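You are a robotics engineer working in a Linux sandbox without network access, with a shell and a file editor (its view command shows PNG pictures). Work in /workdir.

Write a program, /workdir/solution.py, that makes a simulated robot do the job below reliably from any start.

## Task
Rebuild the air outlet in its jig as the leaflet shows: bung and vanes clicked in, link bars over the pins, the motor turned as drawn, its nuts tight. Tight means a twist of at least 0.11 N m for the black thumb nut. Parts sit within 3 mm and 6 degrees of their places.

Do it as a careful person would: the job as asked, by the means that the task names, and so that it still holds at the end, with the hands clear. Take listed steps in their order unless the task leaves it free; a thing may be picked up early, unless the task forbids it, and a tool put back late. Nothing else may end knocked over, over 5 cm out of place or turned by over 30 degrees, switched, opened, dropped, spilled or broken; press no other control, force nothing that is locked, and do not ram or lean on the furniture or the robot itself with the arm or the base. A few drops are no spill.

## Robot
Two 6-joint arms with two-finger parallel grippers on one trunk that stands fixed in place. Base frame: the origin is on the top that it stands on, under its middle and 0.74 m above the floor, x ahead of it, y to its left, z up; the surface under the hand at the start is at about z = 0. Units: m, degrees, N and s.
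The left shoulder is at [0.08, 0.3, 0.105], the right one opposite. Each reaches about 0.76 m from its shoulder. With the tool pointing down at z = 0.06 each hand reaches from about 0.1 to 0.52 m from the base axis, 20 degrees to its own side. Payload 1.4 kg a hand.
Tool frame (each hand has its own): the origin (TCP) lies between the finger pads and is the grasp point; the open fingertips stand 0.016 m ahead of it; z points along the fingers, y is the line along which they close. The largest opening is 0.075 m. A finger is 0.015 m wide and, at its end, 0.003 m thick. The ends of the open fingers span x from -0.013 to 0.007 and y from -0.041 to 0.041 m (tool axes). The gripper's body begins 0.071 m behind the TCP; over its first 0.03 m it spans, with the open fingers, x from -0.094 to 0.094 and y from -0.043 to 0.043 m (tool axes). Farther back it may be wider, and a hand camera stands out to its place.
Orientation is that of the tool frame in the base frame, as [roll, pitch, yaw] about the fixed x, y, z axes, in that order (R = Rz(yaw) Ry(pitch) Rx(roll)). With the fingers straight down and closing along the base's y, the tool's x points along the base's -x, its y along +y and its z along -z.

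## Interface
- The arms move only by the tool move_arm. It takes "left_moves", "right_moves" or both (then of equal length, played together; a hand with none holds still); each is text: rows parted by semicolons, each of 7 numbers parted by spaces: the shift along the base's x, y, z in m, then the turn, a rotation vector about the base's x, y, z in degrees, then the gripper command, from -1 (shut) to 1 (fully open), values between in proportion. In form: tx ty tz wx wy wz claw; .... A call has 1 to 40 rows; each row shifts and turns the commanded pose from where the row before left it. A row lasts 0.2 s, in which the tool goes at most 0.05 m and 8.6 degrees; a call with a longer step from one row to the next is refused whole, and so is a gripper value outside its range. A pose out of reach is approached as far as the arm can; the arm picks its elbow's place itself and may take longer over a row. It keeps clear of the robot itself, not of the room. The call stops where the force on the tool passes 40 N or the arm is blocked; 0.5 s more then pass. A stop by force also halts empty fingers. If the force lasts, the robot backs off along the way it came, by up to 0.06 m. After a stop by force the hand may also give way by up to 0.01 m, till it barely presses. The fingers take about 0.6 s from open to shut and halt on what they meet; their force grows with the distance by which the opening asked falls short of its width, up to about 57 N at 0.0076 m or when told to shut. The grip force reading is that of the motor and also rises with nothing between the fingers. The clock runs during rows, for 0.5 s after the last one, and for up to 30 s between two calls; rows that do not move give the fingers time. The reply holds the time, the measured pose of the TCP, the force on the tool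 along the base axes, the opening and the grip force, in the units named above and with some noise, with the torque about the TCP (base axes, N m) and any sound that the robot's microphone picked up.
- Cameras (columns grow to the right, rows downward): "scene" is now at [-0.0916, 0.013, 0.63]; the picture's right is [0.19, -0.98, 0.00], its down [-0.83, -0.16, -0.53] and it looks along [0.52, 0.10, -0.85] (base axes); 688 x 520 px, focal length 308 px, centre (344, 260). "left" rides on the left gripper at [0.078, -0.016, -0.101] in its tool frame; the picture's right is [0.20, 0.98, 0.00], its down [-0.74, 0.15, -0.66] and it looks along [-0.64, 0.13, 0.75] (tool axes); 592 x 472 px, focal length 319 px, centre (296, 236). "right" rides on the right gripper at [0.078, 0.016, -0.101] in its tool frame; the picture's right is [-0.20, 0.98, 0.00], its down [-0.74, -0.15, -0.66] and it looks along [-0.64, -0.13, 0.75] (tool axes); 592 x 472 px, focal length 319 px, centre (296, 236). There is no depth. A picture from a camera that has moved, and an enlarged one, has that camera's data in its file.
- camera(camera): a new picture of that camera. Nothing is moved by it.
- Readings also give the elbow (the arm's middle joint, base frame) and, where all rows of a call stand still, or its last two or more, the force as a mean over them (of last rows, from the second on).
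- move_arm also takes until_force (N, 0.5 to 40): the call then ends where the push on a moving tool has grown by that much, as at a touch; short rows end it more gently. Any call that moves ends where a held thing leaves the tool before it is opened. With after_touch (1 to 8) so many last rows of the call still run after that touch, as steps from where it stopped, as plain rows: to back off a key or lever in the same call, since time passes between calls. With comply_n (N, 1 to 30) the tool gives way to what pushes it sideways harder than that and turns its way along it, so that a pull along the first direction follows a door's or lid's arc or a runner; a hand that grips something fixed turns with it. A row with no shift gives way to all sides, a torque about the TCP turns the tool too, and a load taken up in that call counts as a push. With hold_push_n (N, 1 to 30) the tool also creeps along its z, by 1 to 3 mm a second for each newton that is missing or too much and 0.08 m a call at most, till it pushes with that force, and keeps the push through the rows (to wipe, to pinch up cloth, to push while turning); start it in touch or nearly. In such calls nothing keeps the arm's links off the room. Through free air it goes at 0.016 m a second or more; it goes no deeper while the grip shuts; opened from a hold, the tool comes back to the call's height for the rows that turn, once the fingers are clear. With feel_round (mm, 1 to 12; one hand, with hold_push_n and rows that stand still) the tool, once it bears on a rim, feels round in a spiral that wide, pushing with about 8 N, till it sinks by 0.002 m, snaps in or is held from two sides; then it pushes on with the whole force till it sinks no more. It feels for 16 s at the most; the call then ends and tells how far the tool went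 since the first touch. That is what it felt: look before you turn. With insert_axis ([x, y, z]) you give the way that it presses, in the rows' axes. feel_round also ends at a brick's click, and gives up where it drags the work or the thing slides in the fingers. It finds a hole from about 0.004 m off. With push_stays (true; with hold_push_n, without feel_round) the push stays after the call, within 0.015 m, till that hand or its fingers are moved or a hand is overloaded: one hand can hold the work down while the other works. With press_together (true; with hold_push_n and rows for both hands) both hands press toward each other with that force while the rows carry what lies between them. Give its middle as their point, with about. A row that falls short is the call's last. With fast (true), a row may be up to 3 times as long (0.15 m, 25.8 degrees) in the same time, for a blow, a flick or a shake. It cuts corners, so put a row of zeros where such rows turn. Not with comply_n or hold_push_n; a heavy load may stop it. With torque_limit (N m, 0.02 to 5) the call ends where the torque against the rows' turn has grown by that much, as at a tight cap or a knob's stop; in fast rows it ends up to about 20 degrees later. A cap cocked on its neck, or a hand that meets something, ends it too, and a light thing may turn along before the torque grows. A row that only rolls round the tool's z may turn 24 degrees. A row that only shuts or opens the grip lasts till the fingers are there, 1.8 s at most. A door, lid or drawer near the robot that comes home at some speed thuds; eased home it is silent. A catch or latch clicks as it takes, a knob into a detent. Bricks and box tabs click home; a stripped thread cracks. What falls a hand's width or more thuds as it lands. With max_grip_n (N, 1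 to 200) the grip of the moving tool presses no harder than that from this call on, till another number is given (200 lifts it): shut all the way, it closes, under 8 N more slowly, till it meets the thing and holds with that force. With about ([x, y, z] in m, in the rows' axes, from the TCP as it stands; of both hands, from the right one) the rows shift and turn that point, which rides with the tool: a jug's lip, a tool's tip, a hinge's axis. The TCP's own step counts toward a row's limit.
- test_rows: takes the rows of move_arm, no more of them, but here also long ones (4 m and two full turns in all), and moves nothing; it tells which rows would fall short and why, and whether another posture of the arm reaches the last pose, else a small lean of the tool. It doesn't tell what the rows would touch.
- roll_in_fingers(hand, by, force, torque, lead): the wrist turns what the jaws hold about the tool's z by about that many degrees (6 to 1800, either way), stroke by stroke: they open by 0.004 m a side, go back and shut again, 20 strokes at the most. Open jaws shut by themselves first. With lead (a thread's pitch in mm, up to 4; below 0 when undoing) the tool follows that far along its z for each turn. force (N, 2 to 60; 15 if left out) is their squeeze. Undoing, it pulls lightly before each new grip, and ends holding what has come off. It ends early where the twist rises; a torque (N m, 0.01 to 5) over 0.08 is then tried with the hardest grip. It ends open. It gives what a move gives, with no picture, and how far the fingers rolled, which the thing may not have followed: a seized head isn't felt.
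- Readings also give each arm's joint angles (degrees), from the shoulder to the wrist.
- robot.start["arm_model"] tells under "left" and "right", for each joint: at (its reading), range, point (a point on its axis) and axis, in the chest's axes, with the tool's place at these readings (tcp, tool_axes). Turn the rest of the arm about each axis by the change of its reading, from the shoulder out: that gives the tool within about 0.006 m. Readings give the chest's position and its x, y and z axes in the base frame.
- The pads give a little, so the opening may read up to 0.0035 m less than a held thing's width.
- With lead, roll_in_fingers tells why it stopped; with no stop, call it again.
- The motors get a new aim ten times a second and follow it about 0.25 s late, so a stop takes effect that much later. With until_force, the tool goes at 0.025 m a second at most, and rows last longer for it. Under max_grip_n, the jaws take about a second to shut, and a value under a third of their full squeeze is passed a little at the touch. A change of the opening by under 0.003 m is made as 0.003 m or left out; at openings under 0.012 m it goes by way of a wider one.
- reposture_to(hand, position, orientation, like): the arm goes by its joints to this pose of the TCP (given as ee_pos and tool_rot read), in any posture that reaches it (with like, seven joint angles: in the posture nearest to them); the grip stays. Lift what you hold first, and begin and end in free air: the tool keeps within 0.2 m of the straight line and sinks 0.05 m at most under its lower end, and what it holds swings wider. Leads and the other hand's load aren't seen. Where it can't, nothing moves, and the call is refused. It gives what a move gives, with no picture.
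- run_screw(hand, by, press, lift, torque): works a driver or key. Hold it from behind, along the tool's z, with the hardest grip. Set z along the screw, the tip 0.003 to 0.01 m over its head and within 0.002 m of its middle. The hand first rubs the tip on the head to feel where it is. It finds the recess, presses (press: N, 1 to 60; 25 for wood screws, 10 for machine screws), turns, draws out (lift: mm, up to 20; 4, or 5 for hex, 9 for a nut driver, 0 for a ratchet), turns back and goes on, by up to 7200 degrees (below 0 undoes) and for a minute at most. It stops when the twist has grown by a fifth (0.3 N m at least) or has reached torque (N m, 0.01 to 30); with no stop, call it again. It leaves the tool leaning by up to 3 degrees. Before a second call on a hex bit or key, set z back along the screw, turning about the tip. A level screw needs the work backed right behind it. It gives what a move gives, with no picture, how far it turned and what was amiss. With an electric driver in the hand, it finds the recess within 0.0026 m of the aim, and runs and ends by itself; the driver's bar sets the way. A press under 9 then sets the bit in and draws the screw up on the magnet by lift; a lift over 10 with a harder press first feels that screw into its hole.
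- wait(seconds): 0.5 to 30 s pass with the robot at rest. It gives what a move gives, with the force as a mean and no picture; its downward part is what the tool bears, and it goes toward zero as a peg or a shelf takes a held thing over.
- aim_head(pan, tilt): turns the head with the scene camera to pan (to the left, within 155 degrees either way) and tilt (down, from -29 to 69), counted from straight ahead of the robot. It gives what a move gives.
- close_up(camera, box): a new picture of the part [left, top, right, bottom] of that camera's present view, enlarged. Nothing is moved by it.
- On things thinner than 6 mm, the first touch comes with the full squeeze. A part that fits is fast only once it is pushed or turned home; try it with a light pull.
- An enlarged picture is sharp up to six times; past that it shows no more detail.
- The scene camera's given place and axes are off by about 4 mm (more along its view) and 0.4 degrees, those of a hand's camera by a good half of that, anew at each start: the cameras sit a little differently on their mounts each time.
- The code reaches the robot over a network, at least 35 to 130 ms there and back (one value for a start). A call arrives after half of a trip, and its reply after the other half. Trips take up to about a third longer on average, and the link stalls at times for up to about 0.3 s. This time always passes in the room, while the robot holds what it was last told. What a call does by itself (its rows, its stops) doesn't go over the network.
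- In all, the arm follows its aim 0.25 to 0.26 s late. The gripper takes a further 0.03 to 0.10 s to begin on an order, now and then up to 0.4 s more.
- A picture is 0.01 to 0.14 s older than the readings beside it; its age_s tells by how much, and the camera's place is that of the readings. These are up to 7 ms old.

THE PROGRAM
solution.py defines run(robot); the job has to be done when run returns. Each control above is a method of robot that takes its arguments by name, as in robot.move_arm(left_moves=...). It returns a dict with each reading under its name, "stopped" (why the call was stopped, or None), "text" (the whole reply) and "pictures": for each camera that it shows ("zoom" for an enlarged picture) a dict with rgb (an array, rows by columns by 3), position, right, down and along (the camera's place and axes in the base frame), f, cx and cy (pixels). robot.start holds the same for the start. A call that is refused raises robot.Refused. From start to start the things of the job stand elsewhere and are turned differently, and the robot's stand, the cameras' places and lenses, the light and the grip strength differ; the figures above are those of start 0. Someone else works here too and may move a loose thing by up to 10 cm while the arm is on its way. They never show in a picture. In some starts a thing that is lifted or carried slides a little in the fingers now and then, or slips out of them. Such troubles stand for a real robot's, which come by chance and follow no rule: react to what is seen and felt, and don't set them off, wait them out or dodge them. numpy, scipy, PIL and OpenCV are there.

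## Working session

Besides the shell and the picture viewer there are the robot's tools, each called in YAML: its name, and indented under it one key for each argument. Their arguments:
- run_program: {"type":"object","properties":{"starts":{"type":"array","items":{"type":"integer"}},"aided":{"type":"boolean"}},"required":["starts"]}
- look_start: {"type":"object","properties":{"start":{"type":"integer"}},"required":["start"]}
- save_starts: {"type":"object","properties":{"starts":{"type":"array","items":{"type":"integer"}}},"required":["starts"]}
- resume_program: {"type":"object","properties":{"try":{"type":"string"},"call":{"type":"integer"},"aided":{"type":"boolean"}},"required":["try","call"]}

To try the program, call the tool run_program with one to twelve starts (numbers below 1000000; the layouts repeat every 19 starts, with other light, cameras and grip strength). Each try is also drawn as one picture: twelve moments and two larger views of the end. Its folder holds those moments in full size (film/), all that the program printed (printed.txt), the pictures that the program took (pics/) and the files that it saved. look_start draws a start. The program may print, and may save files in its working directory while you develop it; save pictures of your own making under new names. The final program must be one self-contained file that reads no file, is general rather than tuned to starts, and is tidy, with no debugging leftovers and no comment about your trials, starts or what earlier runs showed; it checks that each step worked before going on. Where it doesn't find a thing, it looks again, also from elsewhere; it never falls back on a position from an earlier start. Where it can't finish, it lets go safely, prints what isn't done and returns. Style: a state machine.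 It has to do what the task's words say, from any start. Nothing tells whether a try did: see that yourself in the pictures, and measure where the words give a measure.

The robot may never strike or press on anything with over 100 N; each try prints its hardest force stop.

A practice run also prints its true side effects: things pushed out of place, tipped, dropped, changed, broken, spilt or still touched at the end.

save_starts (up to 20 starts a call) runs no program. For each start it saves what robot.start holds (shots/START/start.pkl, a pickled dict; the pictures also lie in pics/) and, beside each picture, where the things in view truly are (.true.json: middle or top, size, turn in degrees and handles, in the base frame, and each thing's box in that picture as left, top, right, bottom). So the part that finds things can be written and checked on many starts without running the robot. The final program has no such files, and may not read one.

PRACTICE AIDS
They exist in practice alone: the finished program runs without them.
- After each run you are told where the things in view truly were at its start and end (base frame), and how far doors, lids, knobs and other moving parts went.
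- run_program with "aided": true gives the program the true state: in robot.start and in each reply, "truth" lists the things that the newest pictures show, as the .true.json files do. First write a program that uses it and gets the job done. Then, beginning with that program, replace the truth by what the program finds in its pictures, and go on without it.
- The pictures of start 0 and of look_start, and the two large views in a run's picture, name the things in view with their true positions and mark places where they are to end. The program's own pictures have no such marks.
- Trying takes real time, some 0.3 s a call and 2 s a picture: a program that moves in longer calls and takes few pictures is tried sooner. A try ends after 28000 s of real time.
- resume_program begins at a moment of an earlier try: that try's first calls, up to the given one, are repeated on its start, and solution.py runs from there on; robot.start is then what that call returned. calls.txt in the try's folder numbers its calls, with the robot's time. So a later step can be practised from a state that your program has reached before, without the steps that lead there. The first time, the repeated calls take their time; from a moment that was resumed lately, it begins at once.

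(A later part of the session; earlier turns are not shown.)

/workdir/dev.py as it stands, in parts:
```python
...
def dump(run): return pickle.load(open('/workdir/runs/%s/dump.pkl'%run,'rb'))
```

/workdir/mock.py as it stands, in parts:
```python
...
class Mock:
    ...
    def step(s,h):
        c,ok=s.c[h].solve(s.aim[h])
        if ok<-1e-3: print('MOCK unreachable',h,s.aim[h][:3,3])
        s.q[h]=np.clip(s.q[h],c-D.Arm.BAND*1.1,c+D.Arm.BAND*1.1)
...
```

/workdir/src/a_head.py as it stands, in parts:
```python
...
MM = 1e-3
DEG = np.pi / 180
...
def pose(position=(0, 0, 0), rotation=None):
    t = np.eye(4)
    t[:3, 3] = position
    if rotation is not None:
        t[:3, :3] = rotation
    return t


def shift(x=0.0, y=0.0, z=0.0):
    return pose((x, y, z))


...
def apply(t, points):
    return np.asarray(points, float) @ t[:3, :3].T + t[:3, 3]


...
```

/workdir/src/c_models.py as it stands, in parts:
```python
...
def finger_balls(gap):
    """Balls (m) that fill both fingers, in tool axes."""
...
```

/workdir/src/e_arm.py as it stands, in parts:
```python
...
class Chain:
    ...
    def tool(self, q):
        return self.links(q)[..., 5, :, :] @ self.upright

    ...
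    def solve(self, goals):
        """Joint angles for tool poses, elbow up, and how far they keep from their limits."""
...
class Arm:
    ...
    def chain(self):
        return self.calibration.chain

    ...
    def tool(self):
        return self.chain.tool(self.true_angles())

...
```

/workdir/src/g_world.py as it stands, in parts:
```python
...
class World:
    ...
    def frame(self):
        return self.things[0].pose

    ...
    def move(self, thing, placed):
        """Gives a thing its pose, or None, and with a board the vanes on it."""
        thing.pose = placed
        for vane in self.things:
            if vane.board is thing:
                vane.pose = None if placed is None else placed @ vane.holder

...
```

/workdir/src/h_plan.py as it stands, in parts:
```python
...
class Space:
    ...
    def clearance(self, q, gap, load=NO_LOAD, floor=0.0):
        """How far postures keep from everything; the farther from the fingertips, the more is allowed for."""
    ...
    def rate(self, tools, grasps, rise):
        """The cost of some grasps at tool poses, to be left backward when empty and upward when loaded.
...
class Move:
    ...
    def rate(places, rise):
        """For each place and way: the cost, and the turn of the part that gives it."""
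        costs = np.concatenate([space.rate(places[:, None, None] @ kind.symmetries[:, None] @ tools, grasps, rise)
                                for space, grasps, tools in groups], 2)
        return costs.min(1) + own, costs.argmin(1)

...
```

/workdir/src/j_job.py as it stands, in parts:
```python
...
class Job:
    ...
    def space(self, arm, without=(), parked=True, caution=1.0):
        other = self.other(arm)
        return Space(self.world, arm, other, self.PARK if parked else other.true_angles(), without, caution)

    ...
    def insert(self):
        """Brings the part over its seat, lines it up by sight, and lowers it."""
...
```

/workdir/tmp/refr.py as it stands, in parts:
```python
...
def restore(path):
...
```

View /workdir/tmp/m.png

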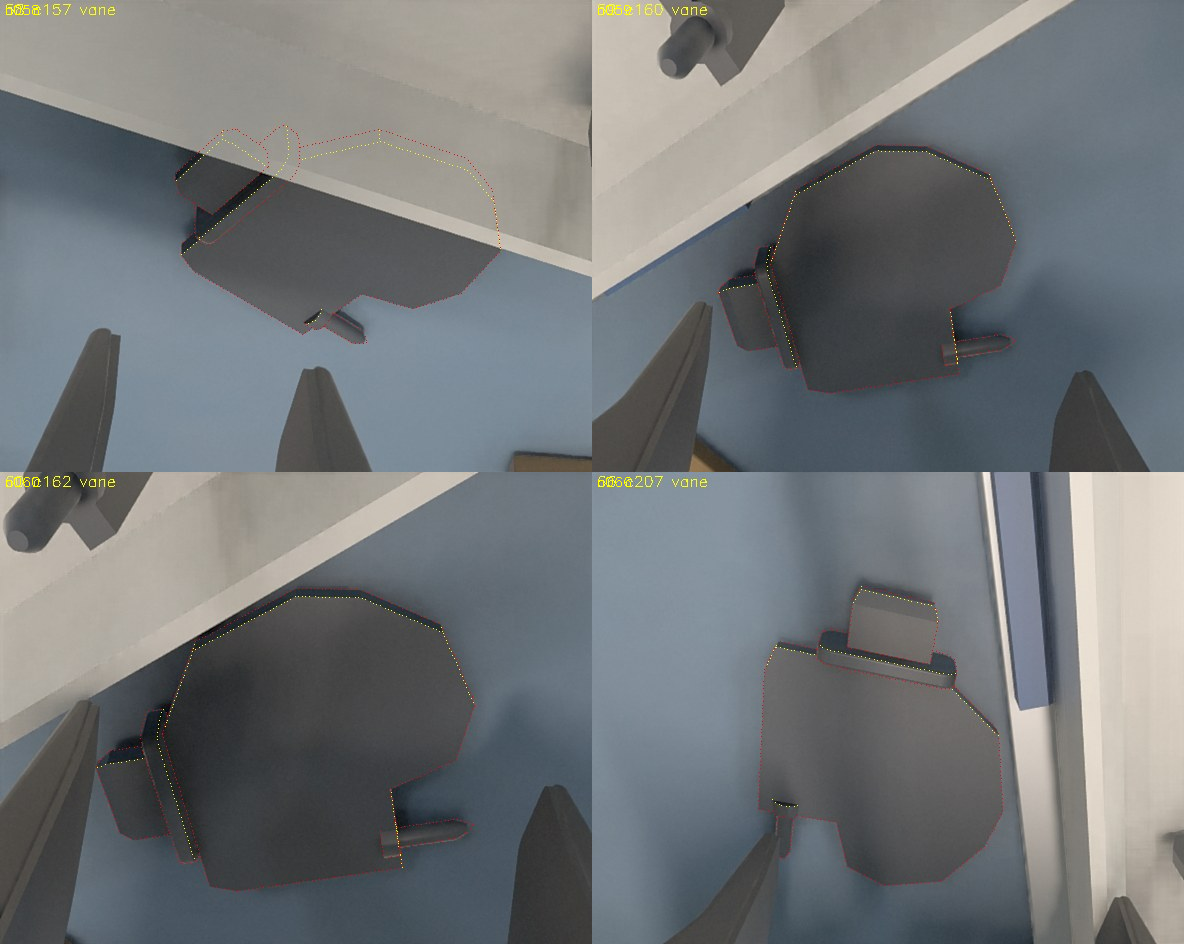

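```bash
cd /workdir; cat tmp/refr.py; ls runs/035_start24/*.z; cat exp/dbg.py | head -120; sed -n 1,120p src/b_shape.py
```

```text
"""replays the frame fits of runs from the snapshots with the current src; usage: refr.py out RUN..."""
import sys,re,io,zlib,base64; sys.path.insert(0,'/workdir')
from dev import *
import dev
G=vars(dev)
def restore(path):
    class Un(pickle.Unpickler):
        def find_class(s,m,n): return G[n] if n in G and isinstance(G[n],type) and not m.startswith(('numpy','scipy','builtins')) else super().find_class(m,n)
        def persistent_load(s,p):
            if p[0]=='robot': return None
            if p[0]=='kind': return next(k for k in KINDS if k.name==p[1])
            if p[0]=='class': return G[p[1]]
            if p[0]=='start': return dict(arm_model=p[1])
            if p[0]=='reply': return p[1]
            o=Picture.__new__(Picture); o.f,o.centre,o.size,o.pose,o.covered=p[1:]; return o
    return Un(io.BytesIO(zlib.decompress(open(path,'rb').read()))).load()
def cases(run,want=lambda *a:True):
    D=dump(run); held={d['call']:d for d in D if d['what']=='held'}; fol=[d for d in D if d['what']=='follow']
    job=None; lines=open('runs/%s/log.txt'%run).read().split('\n'); done=0
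    for i,l in enumerate(lines):
        m=re.match(r'\s*(\d+) (\S.*?) (\w+) t\d+ real\d+ (\w+)',l)
        if m:
            call,name,state,side=int(m.group(1)),m.group(2),m.group(3),m.group(4)
            if state=='choose' and os.path.exists('runs/%s/snap%04d.z'%(run,call)): job=restore('runs/%s/snap%04d.z'%(run,call)); done=call
        m=re.search(r'gap ([\d.]+)',l)
        if m: gap=float(m.group(1))*MM
        m=re.match(r'\s*(\d+)\s+frame (True|False) ([\d.]+) n(\d+)',l)
        if not m or job is None or state in('find',): continue
        c=int(m.group(1)); pic(run,c) ; f=dev._PM[run][c]; p=load(f)
        arm=min(job.arms,key=lambda a:a.side!=side); eye=job.eyes[arm]
        if state in('insert','reach_nut','set_down'):
            last=[d for d in fol if d['call']<=c][-1]; arm=next(a for a in job.arms if a.side==last['side']); eye=job.eyes[arm]
        for d in fol:
            if done<d['call']<=c: next(a for a in job.arms if a.side==d['side']).set_angles(d['q'])
        done=c
        if state=='reach_nut': gap=0.042
        p.tints-=np.float32(eye.cast); arm.set_angles(arm.motors.solve(p.pose@inv(eye.told_mount))[0]); p.pose=eye.pose(); arm.gap=gap
        p.hide(fingers(gap).at(inv(eye.mount)))
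        step=next(s for s in job.steps if s.name==name); thing=step.thing
        if thing is None:
            taken=[o.thing for o in job.steps]
            thing=step.thing=max((t for t in job.world.things if t.kind is step.kind and t not in taken),key=lambda t:-1 if t.pose is None else t.pose[1,3])
        without=[]
        if state in('insert','set_down'):
            without=[thing]
            if c in held: p.cover+=thing.kind.model.shape.mute().at(inv(eye.mount)@held[c]['H0'])
        else: thing.pose=job.world.frame@step.seat; thing.board=None
        yield run,c,name,state,l,job,eye,p,without
MOT=os.environ.get('MOT')=='1'
if __name__=='__main__':
    out=[]
    for run in sys.argv[2:]:
        for run,c,name,state,l,job,eye,p,without in cases(run):
            w=job.world
            for t in w.known(MOTORS): t.fast=name.startswith('nut') and MOT
            arm=eye.arm; cal=arm.calibration
            obst=w.shapes([w.things[0],*w.clicked_in(),*without],w.frame[:3,3],0.3).at(inv(p.pose)); model=w.model(w.things[0])
            guess,slope=cal.expect(arm.q,eye.mount,w.frame); doubt=slope@cal.doubt@slope.T; wide=4*doubt+spread(2,2,2,1,1,1)
            def chi(f):
                a=as_six(inv(guess)@f.pose); return a@np.linalg.solve(doubt+f.covariance+spread(.05,.05,.05,.02,.02,.02),a)
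            fits=[fit_shape(model.shape,[p],guess,wide,obst,(10,6,4,3))]
            if fits[0].support-.003*chi(fits[0])<0.8:
                for dd in (doubt+spread(2,2,2,.7,.7,.7),2*doubt):
                    o=locate(model,p,guess,dd,obst,2500); fits.append(fit_shape(model.shape,[p],o.pose,wide,obst,(4,3),guess))
            best=max(fits,key=lambda f:f.support-.002*chi(f)); t=arm.tool()
            ok=best.support-.002*chi(best)>=.6 and best.count>=80
            obs=dict(side=arm.side,q=arm.q.copy(),slack=cal.slack.copy(),mount=eye.mount,frame=w.frame,pose=best.pose,cov=best.covariance,model=cal.start['arm_model'])
            if ok: cal.observe(arm.q,eye.mount,w.frame,best)
            out.append(dict(obs=obs,run=run,call=c,name=name,state=state,line=l,fits=[(f.support,f.count,chi(f)) for f in fits],best=(best.support,best.count,chi(best)),moved=(arm.tool()-t)[:3,3]*1000,ok=ok))
        print(run,len(out),flush=True)
    pickle.dump(out,open(sys.argv[1],'wb'))
runs/035_start24/snap0054.z
runs/035_start24/snap0077.z
runs/035_start24/snap0100.z
runs/035_start24/snap0121.z
runs/035_start24/snap0142.z
runs/035_start24/snap0155.z
runs/035_start24/snap0171.z
runs/035_start24/snap0185.z
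runs/035_start24/snap0201.z
runs/035_start24/snap0218.z
runs/035_start24/snap0233.z
# ---- development hooks (never part of the final program)
import pickle,time,sys
np.set_printoptions(precision=1,suppress=True,linewidth=200)
LOGF=open('log.txt','w'); T0=time.time(); DUMP=[]; NOTE=[0]; JOB=[None]; SAVE=[True]
def L(*a):
    j=JOB[0]; print('%4d'%CALLS[0],*a,file=LOGF,flush=True)
def six(T): return as_six(T)*np.r_[[1000]*3,[1/DEG]*3]
def note(tag,pic,*items):
    im=np.ascontiguousarray((255*(pic.rgb[:,:,::-1]/255.)**.6).astype(np.uint8))
    for sh,T in items:
        o=Outline(sh,T,pic,step=4,most=3000)
        for p,b in zip(np.round(o.pixels).astype(int),o.border): im[p[1],p[0]]=(0,0,255) if b else (0,255,255)
    NOTE[0]+=1; cv2.putText(im,'%d c%d %s'%(NOTE[0],CALLS[0],tag),(4,14),0,.5,(0,255,255),1); cv2.imwrite('n%03d.jpg'%NOTE[0],im,[1,88]); return 'n%03d'%NOTE[0]
CALLS=[0]; LIMIT=[2700]; SKIP=[True]; SNAP=[None]
class Cut(Exception): pass
class Counted:
    def __init__(s,r): s.r=r; s.start=r.start; s.Refused=r.Refused
    def __getattr__(s,n):
        def f(**k):
            if time.time()-T0>LIMIT[0] or CALLS[0]>1800: raise Cut()
            r=getattr(s.r,n)(**k); CALLS[0]+=1
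            if r.get('heard') or r.get('stopped'): L('   !!',r.get('heard'),r.get('stopped'))
            return r
        return f
_look=Eye.look
def look(s,*a,**k):
    p=_look(s,*a,**k); p.call=CALLS[0]; p.eye=s; return p
Eye.look=look
_locate=locate
def locate(model,picture,guess,doubt,obstacles=None,tries=1000):
    f=_locate(model,picture,guess,doubt,obstacles,tries); who=sys._getframe(1).f_code.co_name
    LAST.append((model,picture,guess,f)); return f
LAST=[]; STATE=[None]
_fit=Scout.fit
def fit(s,picture,thing,guesses,doubts,expected):
    LAST.clear(); r=_fit(s,picture,thing,guesses,doubts,expected); m,p,g,f=max(LAST,key=lambda x:x[3].merit); T=p.pose@f.pose
    L('   fit',thing.kind.name,'OK' if r is not None else 'NO','sup %.2f n%d col %.2f sh %.2f'%(f.support,f.count,f.colour,f.share),'at',apply(T,thing.kind.middle)*1000,'yaw %.0f up %.2f'%(yaw_of(T)/DEG,T[2,2]),'moved',six(inv(g)@f.pose),note(thing.kind.name,p,(m.shape,f.pose)))
    DUMP.append(dict(what='fit',call=p.call,eye=p.eye.name,cast=p.eye.cast,pose=p.pose,kind=thing.kind.name,T=T,sup=f.support,n=f.count,col=f.colour,share=f.share,strayed=thing.strayed,state=STATE[0],holders=[v.holder for v in s.world.things if v.board is thing],obst=[(t.kind.name,t.pose) for t in s.world.known() if t is not thing and t.board is not thing],gap=p.eye.arm and p.eye.arm.gap,mount=p.eye.arm and p.eye.mount,ok=r is not None,doubts=doubts,guesses=guesses)); return r
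Scout.fit=fit
_fitf=fit_frame; LASTF=[None]
def fit_frame(*a):
    LASTF[0]=_fitf(*a); return LASTF[0]
_ff=Eye.find_frame
def ff(s,picture,model,frame,obstacles=None):
    t=s.arm.tool(); ok=_ff(s,picture,model,frame,obstacles); f=LASTF[0]; u=s.arm.tool()
    L('   frame',ok,'%.2f n%d m%.2f'%(f.support,f.count,f.merit),'tcp moved',(u[:3,3]-t[:3,3])*1000,rotvec(u@inv(t))/DEG,note('frame',picture,(model.shape,f.pose)) if not ok or f.support<.85 else ''); return ok
Eye.find_frame=ff
_nt=World.note_table
def nt(s,p):
    _nt(s,p); DUMP.append(dict(what='survey',call=p.call,eye=p.eye.name,cast=p.eye.cast,pose=p.pose,covered=np.packbits(p.covered))); L('  survey',p.eye.name,p.pose[:3,3]*1000,'walls',np.array(s.walls())*1000,'lost',[t.kind.name for t in s.lost()])
World.note_table=nt
_lal=Job.look_at_load
def lal(s,*d):
    h=s.hold; H=h.pose; LAST.clear(); r=_lal(s,*d); fs=[x for x in LAST if x[0] is h.thing.kind.model]; p=fs[0][1]
    L('   held',' '.join('%.2f/%.2f'%(x[3].support,x[3].colour) for x in fs),'shift',(h.placed()[:3,3]-(h.arm.tool()@H)[:3,3])*1000,rotvec(inv(H)@h.pose)/DEG,note('held',p,(fs[0][0].shape,inv(s.eye.mount)@h.pose)))
    DUMP.append(dict(what='held',call=p.call,eye=p.eye.name,cast=p.eye.cast,pose=p.pose,kind=h.thing.kind.name,H0=H,H=h.pose,mount=s.eye.mount,gap=h.arm.gap,pads=h.grasp.pads,grasp=h.grasp.pose)); return r
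Job.look_at_load=lal
def where(j):
    a=j.arm; r=a.reply; o='F%s gap %.1f'%(np.array(r[a.side+'_ft_force']),a.gap*1000)
    if j.hold and j.move: d=j.hold.placed()@inv(j.move.put); o='off %s %s '%((j.hold.placed()[:3,3]-j.move.put[:3,3])*1000,rotvec(d)/DEG)+o
    return o
for _n in ('steer','press'):
    def _w(f,n):
        def g(s,goal,*a,**k):
            f(s,goal,*a,**k); t=s.tool(); L('     ',n,('%.0f'%np.linalg.norm(a[0])) if n=='press' else (t[:3,3]-goal[:3,3])*1000,where(JOB[0]))
        return g
    setattr(Arm,_n,_w(getattr(Arm,_n),_n))
_follow=Arm.follow
def follow(s,path,rest=2,free=True,**k):
    q0=s.q.copy(); b=s.true_angles(); lag=s.lag.copy(); a0=s.motors.solve(s.aim)[0]
    _follow(s,path,rest,free,**k); DUMP.append(dict(what='follow',call=CALLS[0],side=s.side,q0=q0,begin=b,path=np.array(path),lag=lag,a0=a0,aim=s.motors.solve(s.aim)[0],q=s.q.copy(),true=s.true_angles(),free=free,state=STATE[0],F=s.reply[s.side+'_ft_force']))
Arm.follow=follow
_swing=Job.swing
def swing(s,a,b,*r,**k):
    try: _swing(s,a,b,*r,**k)
    finally:
        t=s.arm.tool(); L('      swing %.0f>%.0f'%(a,b),'at %.0f'%(wrap(yaw_of(t)-yaw_of(s.nut_tools(0)))/DEG),'M',s.arm.torque*100,'off',(t-s.nut_tools(0))[:3,3]*1000,where(s))
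Job.swing=swing
import io,zlib,base64,copy
class Pk(pickle.Pickler):
    def persistent_id(s,o):
        if isinstance(o,Counted): return ('robot',)
        if isinstance(o,Kind): return ('kind',o.name)
        if isinstance(o,Picture): return ('pic',o.f,o.centre,o.size,o.pose,o.covered)
        if isinstance(o,dict) and 'arm_model' in o: return ('start',o['arm_model'])
        if isinstance(o,dict) and 'pictures' in o: return ('reply',{k:v for k,v in o.items() if k!='pictures'})
        if isinstance(o,type) and globals().get(o.__name__) is o: return ('class',o.__name__)
def snapshot(j):
    b=io.BytesIO(); Pk(b,2).dump(j); open('snap%04d.z'%CALLS[0],'wb').write(zlib.compress(b.getvalue()))
def restore(data,robot):
    class Un(pickle.Unpickler):
        def persistent_load(s,p):
            if p[0]=='robot': return robot
            if p[0]=='kind': return next(k for k in KINDS if k.name==p[1])
            if p[0]=='class': return globals()[p[1]]
            if p[0]=='start': return dict(arm_model=p[1])
            if p[0]=='reply': return p[1]
            o=Picture.__new__(Picture); o.f,o.centre,o.size,o.pose,o.covered=p[1:]; return o
    return Un(io.BytesIO(zlib.decompress(base64.b64decode(data)))).load()
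_finish=Job.finish
def finish(s):
    if SKIP[0] and not s.step.done and s.world.frame is not None:
        print('SKIPPED',s.step.name); L('SKIPPED',s.step.name); s.let_go(); s.step.done=True; s.step.effort=s.step.setbacks=0; return State.CHOOSE
    return _finish(s)
Job.finish=finish
for _s in State:
    if _s is State.DONE: continue
    def _w(f,n):
        def g(s):
            JOB[0]=s; STATE[0]=n; L(s.step.name,n,'t%.0f real%.0f'%(s.arm.reply['time_s'],time.time()-T0),s.arm.side,where(s))
            if n=='choose':
                try: snapshot(s)
                except Exception as e: L('no snapshot',repr(e))
            try: r=f(s)
            except Exception as e: L('  SETBACK',repr(e)); raise
            if n=='plan' and r in (State.PICK,State.INSERT,State.SET_DOWN,State.HAND_OVER):
                m=s.move; L('  move',m.arm.side,'final' if m.final else 'meet' if m.taker else 'relay','w%.0f'%(m.grasp.width*1000),'cost %.1f'%m.cost,'to',m.put[:3,3]*1000,'lean %.0f>%.0f'%tuple(np.arccos(np.clip(-(T@m.grasp.pose)[2,2],-1,1))/DEG for T in (s.step.thing.pose,m.put)))
            if n=='survey':
                for t in s.world.things:
                    if not t.board: L('WORLD',t.kind.name,None if t.pose is None else (t.middle*1000,round(yaw_of(t.pose)/DEG)))

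# --------------------------------------------------------------------------- shapes

class Shape:
    """Edges to look for in a picture, triangles that hide them, and solids to keep clear of.

    Each edge has two ends, the normals of its two faces, and a shade: 0 on a body,
    1 round a patch on a face, 2 round a hole, which is known to be darker.
    Each solid is a box: its pose, then its half sizes and the radius of its upright edges.
    """

    def __init__(self, ends=(), normals=(), shade=(), triangles=(), solids=()):
        self.ends = np.reshape(ends, (-1, 2, 3))
        self.normals = np.reshape(normals, (-1, 2, 3))
        self.shade = np.reshape(shade, -1)
        self.triangles = np.reshape(triangles, (-1, 3, 3))
        self.solids = np.reshape(solids, (-1, 4, 5))

    def __add__(self, other):
        return join([self, other])

    def at(self, t):
        return Shape(apply(t, self.ends), self.normals @ t[:3, :3].T, self.shade, apply(t, self.triangles),
                     np.concatenate([t @ self.solids[..., :4], self.solids[..., 4:]], 2))

    def mute(self):
        """The same body as a mere obstacle."""
        return Shape(triangles=self.triangles, solids=self.solids)

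    def lines(self):
        return Shape(self.ends, self.normals, self.shade)

    def only(self, test):
        """Keeps the edges whose middle (x, y, z in mm) passes the test."""
        keep = test(*(self.ends.mean(1) / MM).T)
        return Shape(self.ends[keep], self.normals[keep], self.shade[keep], self.triangles, self.solids)

    def distance(self, points, radii=0.0, most=0.03):
        """How far balls keep from the solids; any distance beyond the most counts as that."""
        flat = points.reshape(-1, 3)
        radii = np.broadcast_to(radii, points.shape[:-1]).ravel()
        low, high = (flat.T + k * (radii + most) for k in (-1, 1))
        out = np.full(len(flat), most)
        for solid in self.solids:
            axes, middle, half, round_ = solid[:3, :3], solid[:3, 3], solid[:3, 4], solid[3, 4]
            near = np.flatnonzero(low[2] < middle[2] + np.abs(axes[2]) @ half)
            for k, extent in enumerate(np.abs(axes[:2]) @ half):
                near = near[(low[k, near] < middle[k] + extent) & (high[k, near] > middle[k] - extent)]
            x, y, z = (np.abs((flat[near] - middle) @ axes) - half + (round_, round_, 0)).T
            out[near] = np.minimum(out[near], beyond(beyond(x, y) - round_, z) - radii[near])
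        return out.reshape(points.shape[:-1])


def beyond(a, b):
    """Signed distance from a square corner, given those from its two sides."""
    return np.hypot(np.maximum(a, 0), np.maximum(b, 0)) + np.minimum(np.maximum(a, b), 0)


def join(shapes):
    return Shape(*(np.concatenate(part) for part in zip(*(vars(s).values() for s in [Shape(), *shapes]))))


def solid(low, high, round_=0.0):
    """A box to keep clear of, between two corners (m)."""
    return Shape(solids=np.c_[pose(np.add(low, high) / 2), np.r_[np.subtract(high, low) / 2, round_]])


def cover(outline):
    """Splits a simple counter-clockwise polygon into triangles of indices."""
    def area(a, b, c):
        return (b[0] - a[0]) * (c[1] - a[1]) - (b[1] - a[1]) * (c[0] - a[0])

    left, out = list(range(len(outline))), []
    while len(left) > 2:
        for k in range(len(left)):
            ear = [left[k - 2], left[k - 1], left[k]]
            a, b, c = outline[ear]
            if area(a, b, c) >= 0 and not any(
                    min(area(a, b, p), area(b, c, p), area(c, a, p)) > 0
                    for p in outline[[i for i in left if i not in ear]]):
                break
        out.append(ear)
        left.remove(ear[1])
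    return out


def loft(rings, round_=0.0):
    """Closed body through counter-clockwise rings of points (mm), from the bottom up."""
    rings = np.array(rings, float) * MM
    ahead = np.roll(rings, -1, 1)
    side = unit(np.cross(ahead[1:] - rings[:-1], rings[1:] - ahead[:-1]))
    lids = np.broadcast_to(EZ, (1,) + rings.shape[1:])
    faces = np.concatenate([-lids, side, lids])
    ends = [np.stack([rings, ahead], 2), np.stack([rings[:-1], rings[1:]], 2)]
    normals = [np.stack([faces[:-1], faces[1:]], 2), np.stack([np.roll(side, 1, 1), side], 2)]
    ends, normals = (np.concatenate([a.reshape(-1, 2, 3) for a in x]) for x in (ends, normals))
    walls = [np.stack([rings[:-1], ahead[:-1], ahead[1:]], 2),
             np.stack([rings[:-1], ahead[1:], rings[1:]], 2)]
    lid = np.array(cover(rings[0, :, :2]))
    triangles = [w.reshape(-1, 3, 3) for w in walls] + [rings[-1][lid], rings[0][lid[:, ::-1]]]
    return Shape(ends, normals, np.zeros(len(ends)), np.concatenate(triangles),
                 solid(rings.min((0, 1)), rings.max((0, 1)), round_ * MM).solids)


def level(outline, z):
    return np.c_[outline, np.full(len(outline), z)]


def circle(radius, x=0.0, y=0.0, n=24):
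    a = (np.arange(n) + 0.5) * 2 * np.pi / n
    radius *= 2 / (1 + np.cos(np.pi / n))
    return np.c_[x + radius * np.cos(a), y + radius * np.sin(a)]


def rectangle(x0, x1, y0, y1):
    return np.array([(x0, y0), (x1, y0), (x1, y1), (x0, y1)], float)


def rounded(half_x, half_y, radius, x=0.0, y=0.0):
    a = (np.arange(4)[:, None] + np.linspace(0, 1, 4)) * np.pi / 2
```

```bash
cd /workdir; cat > tmp/c24.py <<'E'
import sys; sys.path.insert(0,'/workdir/tmp'); sys.argv=['x']
from refr import *
np.set_printoptions(precision=1,suppress=True,linewidth=200)
for run,sn in (('035_start24',171),('035_start24',218),('035_start22',193)):
    j=restore('runs/%s/snap%04d.z'%(run,sn)); m=j.move; t=j.step.thing; a=m.arm
    print('frame',j.world.frame[:3,3]*1000,'vane',t.middle*1000,'w',m.grasp.width,m.grasp.opening)
    T=t.pose@m.grasp.pose; print('tcp',T[:3,3]*1000,T[:3,:3].round(2).tolist())
    for c in (1,.4,-.2,-1):
        sp=j.space(a,[t],caution=c)
        print(c,[round(float(sp.clearance(a.chain.solve(T@shift(z=-b*MM))[0],m.grasp.opening))*1000,1) for b in range(0,45,4)], sp.rate(T[None],[m.grasp],.02))
    b=finger_balls(m.grasp.opening); print(apply(T,b[:6,:3])*1000)
E
python3 tmp/c24.py
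```

```text
frame [258.5 107.9   0. ] vane [337.5 136.3   4.7] w 0.0497 0.062
tcp [333.3 148.2  21.1] [[-0.72, 0.69, -0.03], [0.69, 0.72, -0.07], [-0.03, -0.07, -1.0]]
1 [1.8, 1.9, 2.8, 2.9, 3.7, 3.9, 4.5, 5.1, 5.4, 7.3, 10.2, 13.7] [8.4]
0.4 [2.4, 2.6, 3.4, 3.5, 4.2, 4.3, 4.9, 5.5, 5.7, 7.5, 10.5, 14.0] [8.3]
-0.2 [2.7, 3.3, 4.0, 4.1, 4.7, 4.8, 5.3, 5.7, 6.0, 7.8, 10.8, 14.3] [8.3]
-1 [2.7, 3.3, 4.0, 4.1, 4.7, 4.8, 5.3, 5.7, 6.0, 7.8, 10.8, 14.3] [8.3]
[[351.7 173.7   4.1]
 [307.1 127.4   8.4]
 [354.7 170.9   4.3]
 [310.1 124.6   8.5]
 [357.6 168.    4.4]
 [313.1 121.7   8.6]]
frame [258.5 107.9   0. ] vane [337.8 135.5   5.3] w 0.056 0.066
tcp [341.3 144.2  21.6] [[-0.37, -0.93, -0.03], [-0.92, 0.37, -0.07], [0.07, -0.0, -1.0]]
1 [0.5, 1.3, 2.1, 2.5, 3.3, 3.7, 4.5, 4.9, 5.6, 6.9, 9.6, 12.9] [14.5]
0.4 [0.8, 2.0, 2.8, 3.1, 3.9, 4.2, 4.9, 5.3, 5.9, 7.2, 9.9, 13.2] [14.5]
-0.2 [1.0, 2.6, 3.5, 3.7, 4.5, 4.7, 5.4, 5.7, 6.2, 7.5, 10.2, 13.5] [14.4]
-1 [1.0, 2.6, 3.5, 3.7, 4.5, 4.7, 5.4, 5.7, 6.2, 7.5, 10.2, 13.5] [14.4]
[[307.4 151.6   7.3]
 [370.9 126.    7.3]
 [309.  155.4   7. ]
 [372.4 129.8   7. ]
 [310.5 159.2   6.7]
 [373.9 133.6   6.7]]
frame [313.6   1.1   0. ] vane [388.8 115.8   7.1] w 0.0497 0.062
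tcp [381.7 125.3  24. ] [[-0.81, 0.58, 0.05], [0.58, 0.81, 0.03], [-0.02, 0.05, -1.0]]
1 [-2.4, -2.6, -1.5, -1.7, -0.7, -0.9, -0.2, 0.3, 0.3, 3.4, 7.2, 11.2] [inf]
0.4 [-1.7, -1.9, -0.9, -1.1, -0.2, -0.4, 0.2, 0.7, 0.6, 3.6, 7.5, 11.5] [inf]
-0.2 [-1.0, -1.2, -0.4, -0.6, 0.3, 0.1, 0.6, 1.0, 0.9, 3.9, 7.8, 11.7] [inf]
-1 [-1.0, -1.2, -0.4, -0.6, 0.3, 0.1, 0.6, 1.0, 0.9, 3.9, 7.8, 11.7] [inf]
[[397.2 154.7  11. ]
 [359.9 102.3   7.5]
 [400.5 152.3  11.1]
 [363.3  99.9   7.6]
 [403.9 149.9  11.2]
 [366.7  97.5   7.7]]
```

```bash
cd /workdir; cat > tmp/c24.py <<'E'
import sys; sys.path.insert(0,'/workdir/tmp'); sys.argv=['x']
from refr import *
np.set_printoptions(precision=1,suppress=True,linewidth=200)
run='035_start24'; j=restore('runs/%s/snap%04d.z'%(run,171)); a=j.move.arm
for d in dump(run):
    if d['what']=='follow' and 156<d['call']<212:
        T=a.chain.tool(d['true']); G_=a.chain.tool(d['path'][-1]); B=a.chain.tool(d['begin'])
        print(d['call'],d['free'],'from',B[:3,3]*1000,'goal',G_[:3,3]*1000,'err',(T-G_)[:3,3]*1000,'dq',(d['true']-d['path'][-1])/DEG,'q',d['q']/DEG,'F',d['F'])
E
python3 tmp/c24.py
```

```text
158 True from [268.8  97.2 124. ] goal [334.1 150.2  67.9] err [-0.7  0.2 -0.5] dq [ 0.  -0.1  0.2 -0.1  0.   0. ] q [ 28.4  23.2  89.9  68.9  87.1 -20.3] F [-4.6, 1.2, -0.5]
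161 True from [333.2 150.7  67.3] goal [332.6 149.8  37.7] err [-3.6  3.1 14.9] dq [-0.2 -0.8 -2.1  3.9 -0.  -0.2] q [ 28.7  23.5  93.1  66.2  87.1 -20.1] F [4.6, 0.0, 16.7]
164 True from [328.5 153.2  52.1] goal [333.3 148.2  21.1] err [-5.1  4.6 31.2] dq [-0.3 -2.9 -3.1  6.4 -0.  -0.4] q [ 28.7  22.7  93.9  65.4  87.1 -20.2] F [2.9, -0.9, 5.5]
165 True from [328.2 152.8  52.2] goal [333.8 148.9  33. ] err [-5.5  3.9 19. ] dq [-0.2 -2.1 -1.4  3.9 -0.  -0.2] q [ 28.8  22.9  93.9  65.4  87.1 -20.1] F [2.1, 2.0, 16.9]
167 True from [328.3 152.8  52. ] goal [333.3 148.2  21.1] err [-5.2  4.6 31. ] dq [-0.3 -3.2 -2.7  6.  -0.  -0.4] q [ 28.7  22.4  94.3  65.   87.1 -20.2] F [2.7, 0.5, 6.3]
168 True from [328.1 152.9  52.1] goal [333.8 148.9  33. ] err [-5.6  3.9 19. ] dq [-0.2 -2.4 -1.   3.5 -0.  -0.2] q [ 28.8  22.5  94.3  65.   87.1 -20.1] F [2.2, 1.9, 17.6]
170 True from [328.2 152.9  52.1] goal [333.3 148.2  21.1] err [-5.4  4.7 31.1] dq [-0.3 -3.6 -2.2  5.5 -0.  -0.3] q [ 28.7  22.   94.8  64.6  87.1 -20.1] F [1.3, 0.8, 4.8]
171 False from [327.8 152.9  52.2] goal [328.5 155.   82.1] err [0.4 0.5 3.6] dq [-0.1 -0.  -0.8  0.8  0.  -0.1] q [ 28.   20.8  88.8  71.9  87.1 -20.6] F [0.1, -0.2, -2.2]
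172 True from [328.9 155.5  85.7] goal [333.9 149.9  68. ] err [-3.1  0.7 -7.5] dq [ 0.1  0.3  1.4 -1.  -0.   0.1] q [ 28.9  23.5  91.2  67.8  87.1 -20. ] F [0.2, 0.3, 1.8]
175 True from [330.2 150.9  60. ] goal [333.7 149.7  37.5] err [-8.3  3.7 14.3] dq [ 0.1 -1.3 -1.2  4.  -0.   0.1] q [ 28.7  23.2  93.7  66.3  87.1 -20. ] F [4.5, -0.7, 16.8]
178 True from [325.  153.6  51.9] goal [333.6 148.6  20.8] err [-9.3  4.  30.9] dq [-0.1 -3.3 -2.4  6.5 -0.5 -0.1] q [ 28.6  22.3  94.6  65.5  86.6 -20. ] F [3.1, -0.8, 5.7]
179 True from [324.3 152.7  51.8] goal [334.2 149.3  32.8] err [-9.8  3.3 18.9] dq [ 0.  -2.5 -0.7  3.9 -0.5  0. ] q [ 28.5  22.5  94.6  65.4  86.8 -20. ] F [1.3, 0.7, 18.4]
181 True from [324.4 152.6  51.7] goal [333.6 148.6  20.8] err [-9.4  4.1 31. ] dq [-0.1 -3.5 -2.2  6.3 -0.5 -0.1] q [ 28.6  22.2  94.8  65.3  86.6 -20. ] F [2.3, -1.4, 6.3]
182 True from [324.2 152.7  51.8] goal [334.2 149.3  32.8] err [-10.    3.5  19. ] dq [ 0.  -2.7 -0.5  3.8 -0.5  0. ] q [ 28.5  22.3  94.8  65.2  86.8 -20. ] F [0.8, -1.0, 19.0]
184 True from [324.2 152.8  51.9] goal [333.6 148.6  20.8] err [-9.3  4.1 31. ] dq [-0.1 -3.6 -2.1  6.2 -0.5 -0.1] q [ 28.6  22.1  94.9  65.2  86.6 -20. ] F [1.9, -0.9, 5.5]
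185 False from [324.3 152.7  51.9] goal [325.4 154.8  81.8] err [0.9 0.8 5.1] dq [-0.2 -0.1 -1.   1.  -0.1 -0.2] q [ 27.9  20.8  88.5  72.7  86.5 -20.7] F [0.2, -0.4, -1.9]
186 True from [326.3 155.6  86.9] goal [334.3 150.3  67.8] err [-3.   2.2 -7.8] dq [ 0.2  0.4  1.4 -0.8  0.5 -0.1] q [ 28.9  23.7  91.2  68.   87.9 -20.2] F [1.5, 0.9, 2.2]
190 True from [330.3 152.9  59.1] goal [333.2 149.5  37.3] err [-8.4  4.9 14.9] dq [-0.1 -1.4 -1.2  4.2 -0.1 -0.1] q [ 28.4  23.   93.8  66.6  87.  -20.2] F [1.2, 0.6, 4.3]
193 True from [324.2 154.7  52.6] goal [332.7 147.2  21.5] err [-8.5  7.5 30.5] dq [-0.5 -3.2 -2.4  6.7 -0.1 -0.3] q [ 28.5  22.4  94.5  65.8  87.  -20.2] F [2.2, 0.1, 5.8]
195 True from [324.2 154.7  52. ] goal [333.3 147.9  33.5] err [-9.   7.  18.6] dq [-0.4 -2.4 -0.7  4.2 -0.1 -0.2] q [ 28.5  22.4  94.5  65.9  87.1 -20.2] F [1.1, -0.6, 4.0]
197 True from [324.3 154.8  52.1] goal [332.7 147.2  21.5] err [-8.3  7.5 30.4] dq [-0.5 -3.3 -2.3  6.5 -0.1 -0.2] q [ 28.6  22.3  94.7  65.6  87.1 -20.1] F [1.1, -0.1, 4.6]
198 True from [324.4 154.7  51.9] goal [333.3 147.9  33.5] err [-8.9  6.8 18.4] dq [-0.4 -2.6 -0.5  3.9 -0.1 -0.1] q [ 28.7  22.4  94.7  65.5  87.2 -20.1] F [2.8, 2.9, 18.7]
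200 True from [324.4 154.7  51.9] goal [332.7 147.2  21.5] err [-8.3  7.5 30.5] dq [-0.5 -3.3 -2.3  6.4 -0.1 -0.2] q [ 28.6  22.2  94.7  65.6  87.1 -20.1] F [2.1, -0.5, 5.9]
201 False from [324.4 154.7  52. ] goal [325.6 156.5  82. ] err [ 1.1 -0.   3.8] dq [-0.1 -0.1 -0.8  0.7 -0.  -0.3] q [ 28.   21.1  88.5  72.8  87.1 -20.8] F [0.0, -1.3, -2.0]
202 True from [326.7 156.5  85.7] goal [341.1 145.6  68.4] err [-10.1   5.   -8.7] dq [-0.1  0.4  1.5  0.8  0.3 -0. ] q [ 18.8  16.5 101.8  66.6  87.7  82.2] F [-0.1, -1.2, 1.9]
206 True from [331.4 150.9  59.6] goal [339.8 145.9  37.4] err [-9.8  5.3 16.6] dq [-0.2 -1.8 -1.6  5.3  0.4 -0. ] q [ 19.1  15.7 104.   64.4  87.5  82.3] F [1.6, 0.6, 5.0]
209 True from [330.1 151.3  54.4] goal [341.3 144.2  21.6] err [-12.2   7.1  31.8] dq [-0.4 -3.6 -2.8  8.3  0.3 -0.2] q [ 19.1  15.5 104.3  64.1  87.4  82.3] F [1.6, 0.4, 5.7]
211 True from [329.2 151.3  53.5] goal [342.  144.8  33.6] err [-12.7   6.4  20.1] dq [-0.3 -2.8 -1.1  5.6  0.2 -0.1] q [ 19.   15.5 104.3  64.1  87.3  82.2] F [0.7, 0.2, 5.0]
```

```bash
cd /workdir; n=$(grep -n "it is not found" runs/035_start27/log.txt | head -1 | cut -d: -f1); m=$(head -$n runs/035_start27/log.txt | grep -n DROPPED | tail -1 | cut -d: -f1); sed -n "$m,${n}p" runs/035_start27/log.txt | grep -v "frame " | cut -c1-170 | head -70
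```

```text
 235 DROPPED [ 5.1  0.2 61.2]
 235   SETBACK Stopped('dropped on purpose')
 235 vane 5 recover t476 real647 right off [ 5.1  3.2 40.2] [ 1.7 -0.9  5. ] F[ 0.2 -0.1 -0.3] gap 0.0
 236 vane 5 choose t477 real648 right F[ 0.7  0.  -0.1] gap 20.0
 236 vane 5 plan t477 real648 right F[ 0.7  0.  -0.1] gap 20.0
 236   move left final w3 cost 0.5 to [318.5  -8.8  21. ] lean 15>15
 236 vane 5 pick t477 real648 right F[ 0.7  0.  -0.1] gap 20.0
 241    fit vane NO sup 0.20 n27 col 0.41 sh 0.81 at [313.1  -9.9  41.2] yaw -176 up 1.00 moved [ 1.3  0.2 -2.6 -3.   0.5  4. ] n073
 241 vane 5 find t489 real658 left F[-2.1  4.  -1.5] gap 33.6
 242   survey left [205.3 -23.9 189.3] walls [ 780. -620.  620.] lost ['vane']
 243    fit vane NO sup 0.27 n39 col 0.55 sh 0.77 at [ 416.  -101.6   -4.4] yaw 112 up 0.47 moved [-2.6  3.8 -2.7  0.8  2.2  4.2] n074
 244    fit vane NO sup 0.20 n39 col 0.59 sh 0.77 at [ 411.9 -114.3    9.2] yaw 90 up 0.37 moved [-2.   2.1  4.7  0.5  2.3  3.6] n075
 245    fit vane NO sup 0.41 n66 col 0.48 sh 0.84 at [662.3 547.7  21.4] yaw 36 up 0.23 moved [ 3.2 -5.1  2.3  1.7 -2.2 18.8] n076
 247   survey left [ 76.3 -45.3 236.1] walls [ 780. -620.  620.] lost ['vane']
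 248    fit vane NO sup 0.26 n68 col 0.57 sh 0.81 at [ 301.5 -160.5   42.6] yaw 61 up -0.89 moved [-3.9  1.4  0.7  1.8  5.7 -3.2] n077
 249    fit vane NO sup 1.00 n18 col 0.55 sh 0.02 at [ 346.1 -187.4    5. ] yaw 11 up -0.17 moved [-0.8 -1.3  0.1 -0.1  0.1 -0.3] n078
 250    fit vane NO sup 0.31 n58 col 0.51 sh 0.91 at [488.8 610.    3.1] yaw -64 up 0.14 moved [ -4.    0.1   1.5  16.4  -3.9 -12.5] n079
 252   survey left [219.  229.9 272.2] walls [ 780. -620.  620.] lost ['vane']
 253    fit vane NO sup 0.36 n29 col 0.55 sh 1.00 at [ 796.7 -453.9    0.9] yaw -168 up 0.08 moved [-0.   0.6 -0.3  3.2 -0.6 -4.8] n080
 254    fit vane NO sup 0.45 n53 col 0.54 sh 1.00 at [ 795.4 -455.6    1.4] yaw 100 up 0.42 moved [-1.6  0.1  1.4  0.4  1.1 -3.5] n081
 255    fit vane NO sup 0.41 n45 col 0.68 sh 0.75 at [ 393.3 -116.8   -3.9] yaw -159 up 0.13 moved [-1.1 -4.3 -0.1 -3.8  0.3  1.9] n082
 257   survey left [218.4  12.9 270.5] walls [ 780. -620.  620.] lost ['vane']
 258    fit vane NO sup 0.71 n38 col 0.61 sh 0.16 at [ 317.8 -180.7    6. ] yaw 116 up 0.33 moved [-0.1  0.4  3.5 -4.6  1.7  1.5] n083
 259    fit vane NO sup 0.55 n15 col 0.61 sh 0.08 at [ 329.4 -177.4    9.1] yaw 90 up 0.45 moved [ 2.9  2.3 -0.5  2.3 -4.8  0. ] n084
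 260    fit vane NO sup 0.21 n84 col 0.57 sh 0.92 at [ 314.4 -178.6   43.7] yaw -95 up -0.63 moved [-0.7 -2.   2.2  2.9 -1.2 -7.9] n085
 262   survey left [165.2 496.5 239.5] walls [ 780. -620.  620.] lost ['vane']
 263    fit vane NO sup 0.19 n28 col 0.63 sh 1.00 at [659.1 624.3  13.4] yaw -156 up -0.85 moved [-0.3  0.1  0.7 -0.7 -0.6  2.5] n087
 264    fit vane NO sup 0.19 n25 col 0.62 sh 1.00 at [705.7 624.6   9.9] yaw -142 up -0.64 moved [ 3.9 -1.2 -8.1 -2.4 -0.3  8.1] n088
 265    fit vane NO sup 0.17 n31 col 0.65 sh 1.00 at [481.6 626.6   8.2] yaw 5 up 0.60 moved [-0.9  0.1  4.5 -0.9 -3.3  1.7] n089
 267   survey left [  8.7 187.6 239. ] walls [ 780. -620.  620.] lost ['vane']
 268    fit vane NO sup 0.34 n75 col 0.45 sh 0.77 at [473.8 152.2  18.9] yaw -77 up -0.47 moved [-5.2 -5.3 -1.6 -2.9  1.5 10.1] n090
 269    fit vane NO sup 0.51 n68 col 0.41 sh 0.77 at [449.4 146.4  14.4] yaw 50 up -0.29 moved [-4.6  2.7  3.8  4.1 -4.1 -3.6] n091
 270    fit vane NO sup 0.54 n89 col 0.50 sh 0.95 at [448.  198.2  11.9] yaw 40 up -0.26 moved [ 6.6 -1.8 -3.3 -0.1 -4.9 11.8] n092
 272   survey left [393.2 273.  269.9] walls [ 780. -620.  620.] lost ['vane']
 273    fit vane NO sup 0.33 n52 col 0.55 sh 1.00 at [674.2 609.   11.1] yaw 11 up -0.59 moved [ 0.4  6.4  1.2 10.8 -1.6 -6.3] n094
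 274    fit vane NO sup 0.13 n22 col 0.58 sh 1.00 at [671.6 584.6  34.2] yaw 20 up -0.60 moved [ 0.1 -0.1  1.2 -5.2  2.9 -7.9] n095
 275    fit vane NO sup 0.35 n104 col 0.49 sh 0.95 at [648.5 629.6  -5.9] yaw -157 up 0.54 moved [ -0.7  -0.   -2.4 -12.2   0.5  10.7] n096
 276   survey scene [  46.8 -173.3 1063.3] walls [ 780. -620.  620.] lost ['vane']
 277    fit vane NO sup 0.48 n40 col 0.60 sh 0.53 at [ 307.8 -172.8   22.8] yaw 168 up 0.58 moved [-0.4 -2.6 -0.5 -2.6  1.   0.8] n097
 278    fit vane NO sup 0.29 n41 col 0.60 sh 1.00 at [ 323.  -175.5   44.2] yaw -3 up -0.61 moved [-1.5 -0.6  0.7  2.2  3.6 -1.4] n098
 279    fit vane NO sup 0.19 n18 col 0.58 sh 1.00 at [192.9 603.2  28.9] yaw -157 up 0.54 moved [ 2.4 -2.9 -1.9 -5.2 -0.9  1. ] n099
 281   survey left [322.5 198.7 237.3] walls [ 780. -620.  620.] lost ['vane']
 282    fit vane NO sup 0.25 n53 col 0.52 sh 1.00 at [636.8 619.4   5.7] yaw -21 up -0.51 moved [-3.1  1.2  0.4  3.8  0.7 -5.4] n101
 283    fit vane NO sup 0.13 n32 col 0.57 sh 1.00 at [681.6 627.7   2.6] yaw -2 up -0.50 moved [ 0.  -3.3 -0.4 -9.5  1.5 11.1] n102
 284    fit vane NO sup 0.34 n72 col 0.53 sh 0.98 at [304.7 633.6  -3.8] yaw -66 up 0.18 moved [  0.5  -1.1   0.7   7.2  -3.2 -11.3] n103
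 288   survey right [ 104.5 -284.9  273.3] walls [ 780. -620.  620.] lost ['vane']
 289    fit vane NO sup 1.00 n18 col 0.58 sh 0.02 at [ 345.2 -160.6    2.2] yaw 16 up -0.36 moved [-3.3 -2.6 -0.1 -3.4  5.7 -0.3] n104
 290    fit vane NO sup 0.25 n60 col 0.62 sh 1.00 at [ 301.3 -178.7   37.5] yaw 91 up -0.35 moved [ 3.4 -1.7  5.5  2.5 -6.   0.8] n105
 291    fit vane NO sup 0.31 n55 col 0.59 sh 0.72 at [ 295.3 -195.8   26.7] yaw -179 up -0.39 moved [-0.3  0.5  0.2 -0.1  0.4  5.9] n106
 293   survey right [ -19.3 -147.4  270.7] walls [ 780. -620.  620.] lost ['vane']
 294    fit vane NO sup 0.48 n18 col 0.65 sh 0.08 at [ 344.  -194.    -2.6] yaw 90 up 0.84 moved [ 0.9  2.9 -2.5  1.   3.5 -0.2] n107
 295    fit vane NO sup 0.30 n80 col 0.57 sh 0.98 at [ 316.4 -168.4   30.1] yaw 8 up -0.21 moved [ 2.5 -2.9  1.6 -0.3  1.3 -3.9] n108
 296    fit vane NO sup 0.37 n23 col 0.50 sh 1.00 at [675.9 559.9  22.1] yaw 99 up 0.02 moved [ 2.9  0.3 -1.1  2.1 -2.7 -4.3] n109
 298   survey right [ 305.5 -216.6  240.9] walls [ 780. -620.  620.] lost ['vane']
 299    fit vane NO sup 0.50 n84 col 0.52 sh 1.00 at [ 604.7 -612.8   14.2] yaw -15 up -0.48 moved [-2.9  1.   6.2  3.  -3.1 -3. ] n111
 300    fit vane NO sup 0.43 n73 col 0.63 sh 1.00 at [ 627.7 -611.1   14.8] yaw -23 up -0.45 moved [ 4.2 -1.9 -3.6 -3.5 -3.7  4.2] n112
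 301    fit vane NO sup 0.43 n67 col 0.59 sh 1.00 at [ 679.3 -625.3    7. ] yaw -5 up -0.51 moved [-0.1  1.2 -0.4  4.1  3.8 -3.7] n113
 303   survey right [ 320.9 -145.9  276.4] walls [ 780. -620.  620.] lost ['vane']
 304    fit vane NO sup 0.31 n54 col 0.67 sh 0.95 at [ 784.8 -272.1   10.9] yaw 67 up -0.49 moved [11.3  3.  -4.1 -1.1 -2.7  1.5] n115
 305    fit vane NO sup 0.32 n93 col 0.55 sh 1.00 at [ 784.9 -285.9    6.5] yaw -160 up 0.15 moved [-3.3 -0.3  2.4 -1.5  2.1  2.9] n116
 306    fit vane NO sup 0.38 n40 col 0.57 sh 1.00 at [669.8 617.6  -1.2] yaw 33 up -0.29 moved [  4.3   7.4  -2.    2.5   1.2 -24.1] n117
 308   survey right [ 287.8 -105.6  236.9] walls [ 780. -620.  620.] lost ['vane']
 309    fit vane NO sup 0.30 n37 col 0.48 sh 0.94 at [311.2 557.7  21.5] yaw -128 up 0.18 moved [-0.  -0.6  1.6 -2.6 -2.1  4. ] n118
 310    fit vane NO sup 0.33 n44 col 0.59 sh 1.00 at [293.4 599.9   8.2] yaw 54 up -0.18 moved [ 2.2  1.1  1.7  3.  -8.2 -4.4] n119
 311    fit vane NO sup 0.32 n35 col 0.53 sh 0.91 at [233.3 577.5  15.9] yaw 135 up -0.22 moved [-0.4 -0.8  0.5 -2.6  0.4  3.3] n120
 313   survey right [ 112.5 -451.5  236.3] walls [ 780. -620.  620.] lost ['vane']
 314    fit vane NO sup 0.06 n11 col 0.65 sh 1.00 at [ 743.6 -642.5    6.2] yaw 158 up 0.88 moved [ 4.1 -3.5 -0.2 -6.  -5.8  3.5] n122
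 315    fit vane NO sup 0.01 n23 col 0.60 sh 0.81 at [ 521.1 -639.7   18.1] yaw 109 up 0.33 moved [ 3.6 -1.9  2.9  0.1  0.1  9.1] n123
 316    fit vane NO sup 0.14 n22 col 0.60 sh 1.00 at [ 734.8 -644.1   12.2] yaw 6 up 0.57 moved [-0.6 -1.8 -0.3 -2.2 -1.2  0.1] n124
 318   survey right [ 267.7 -428.5  270.8] walls [ 780. -620.  620.] lost ['vane']
```

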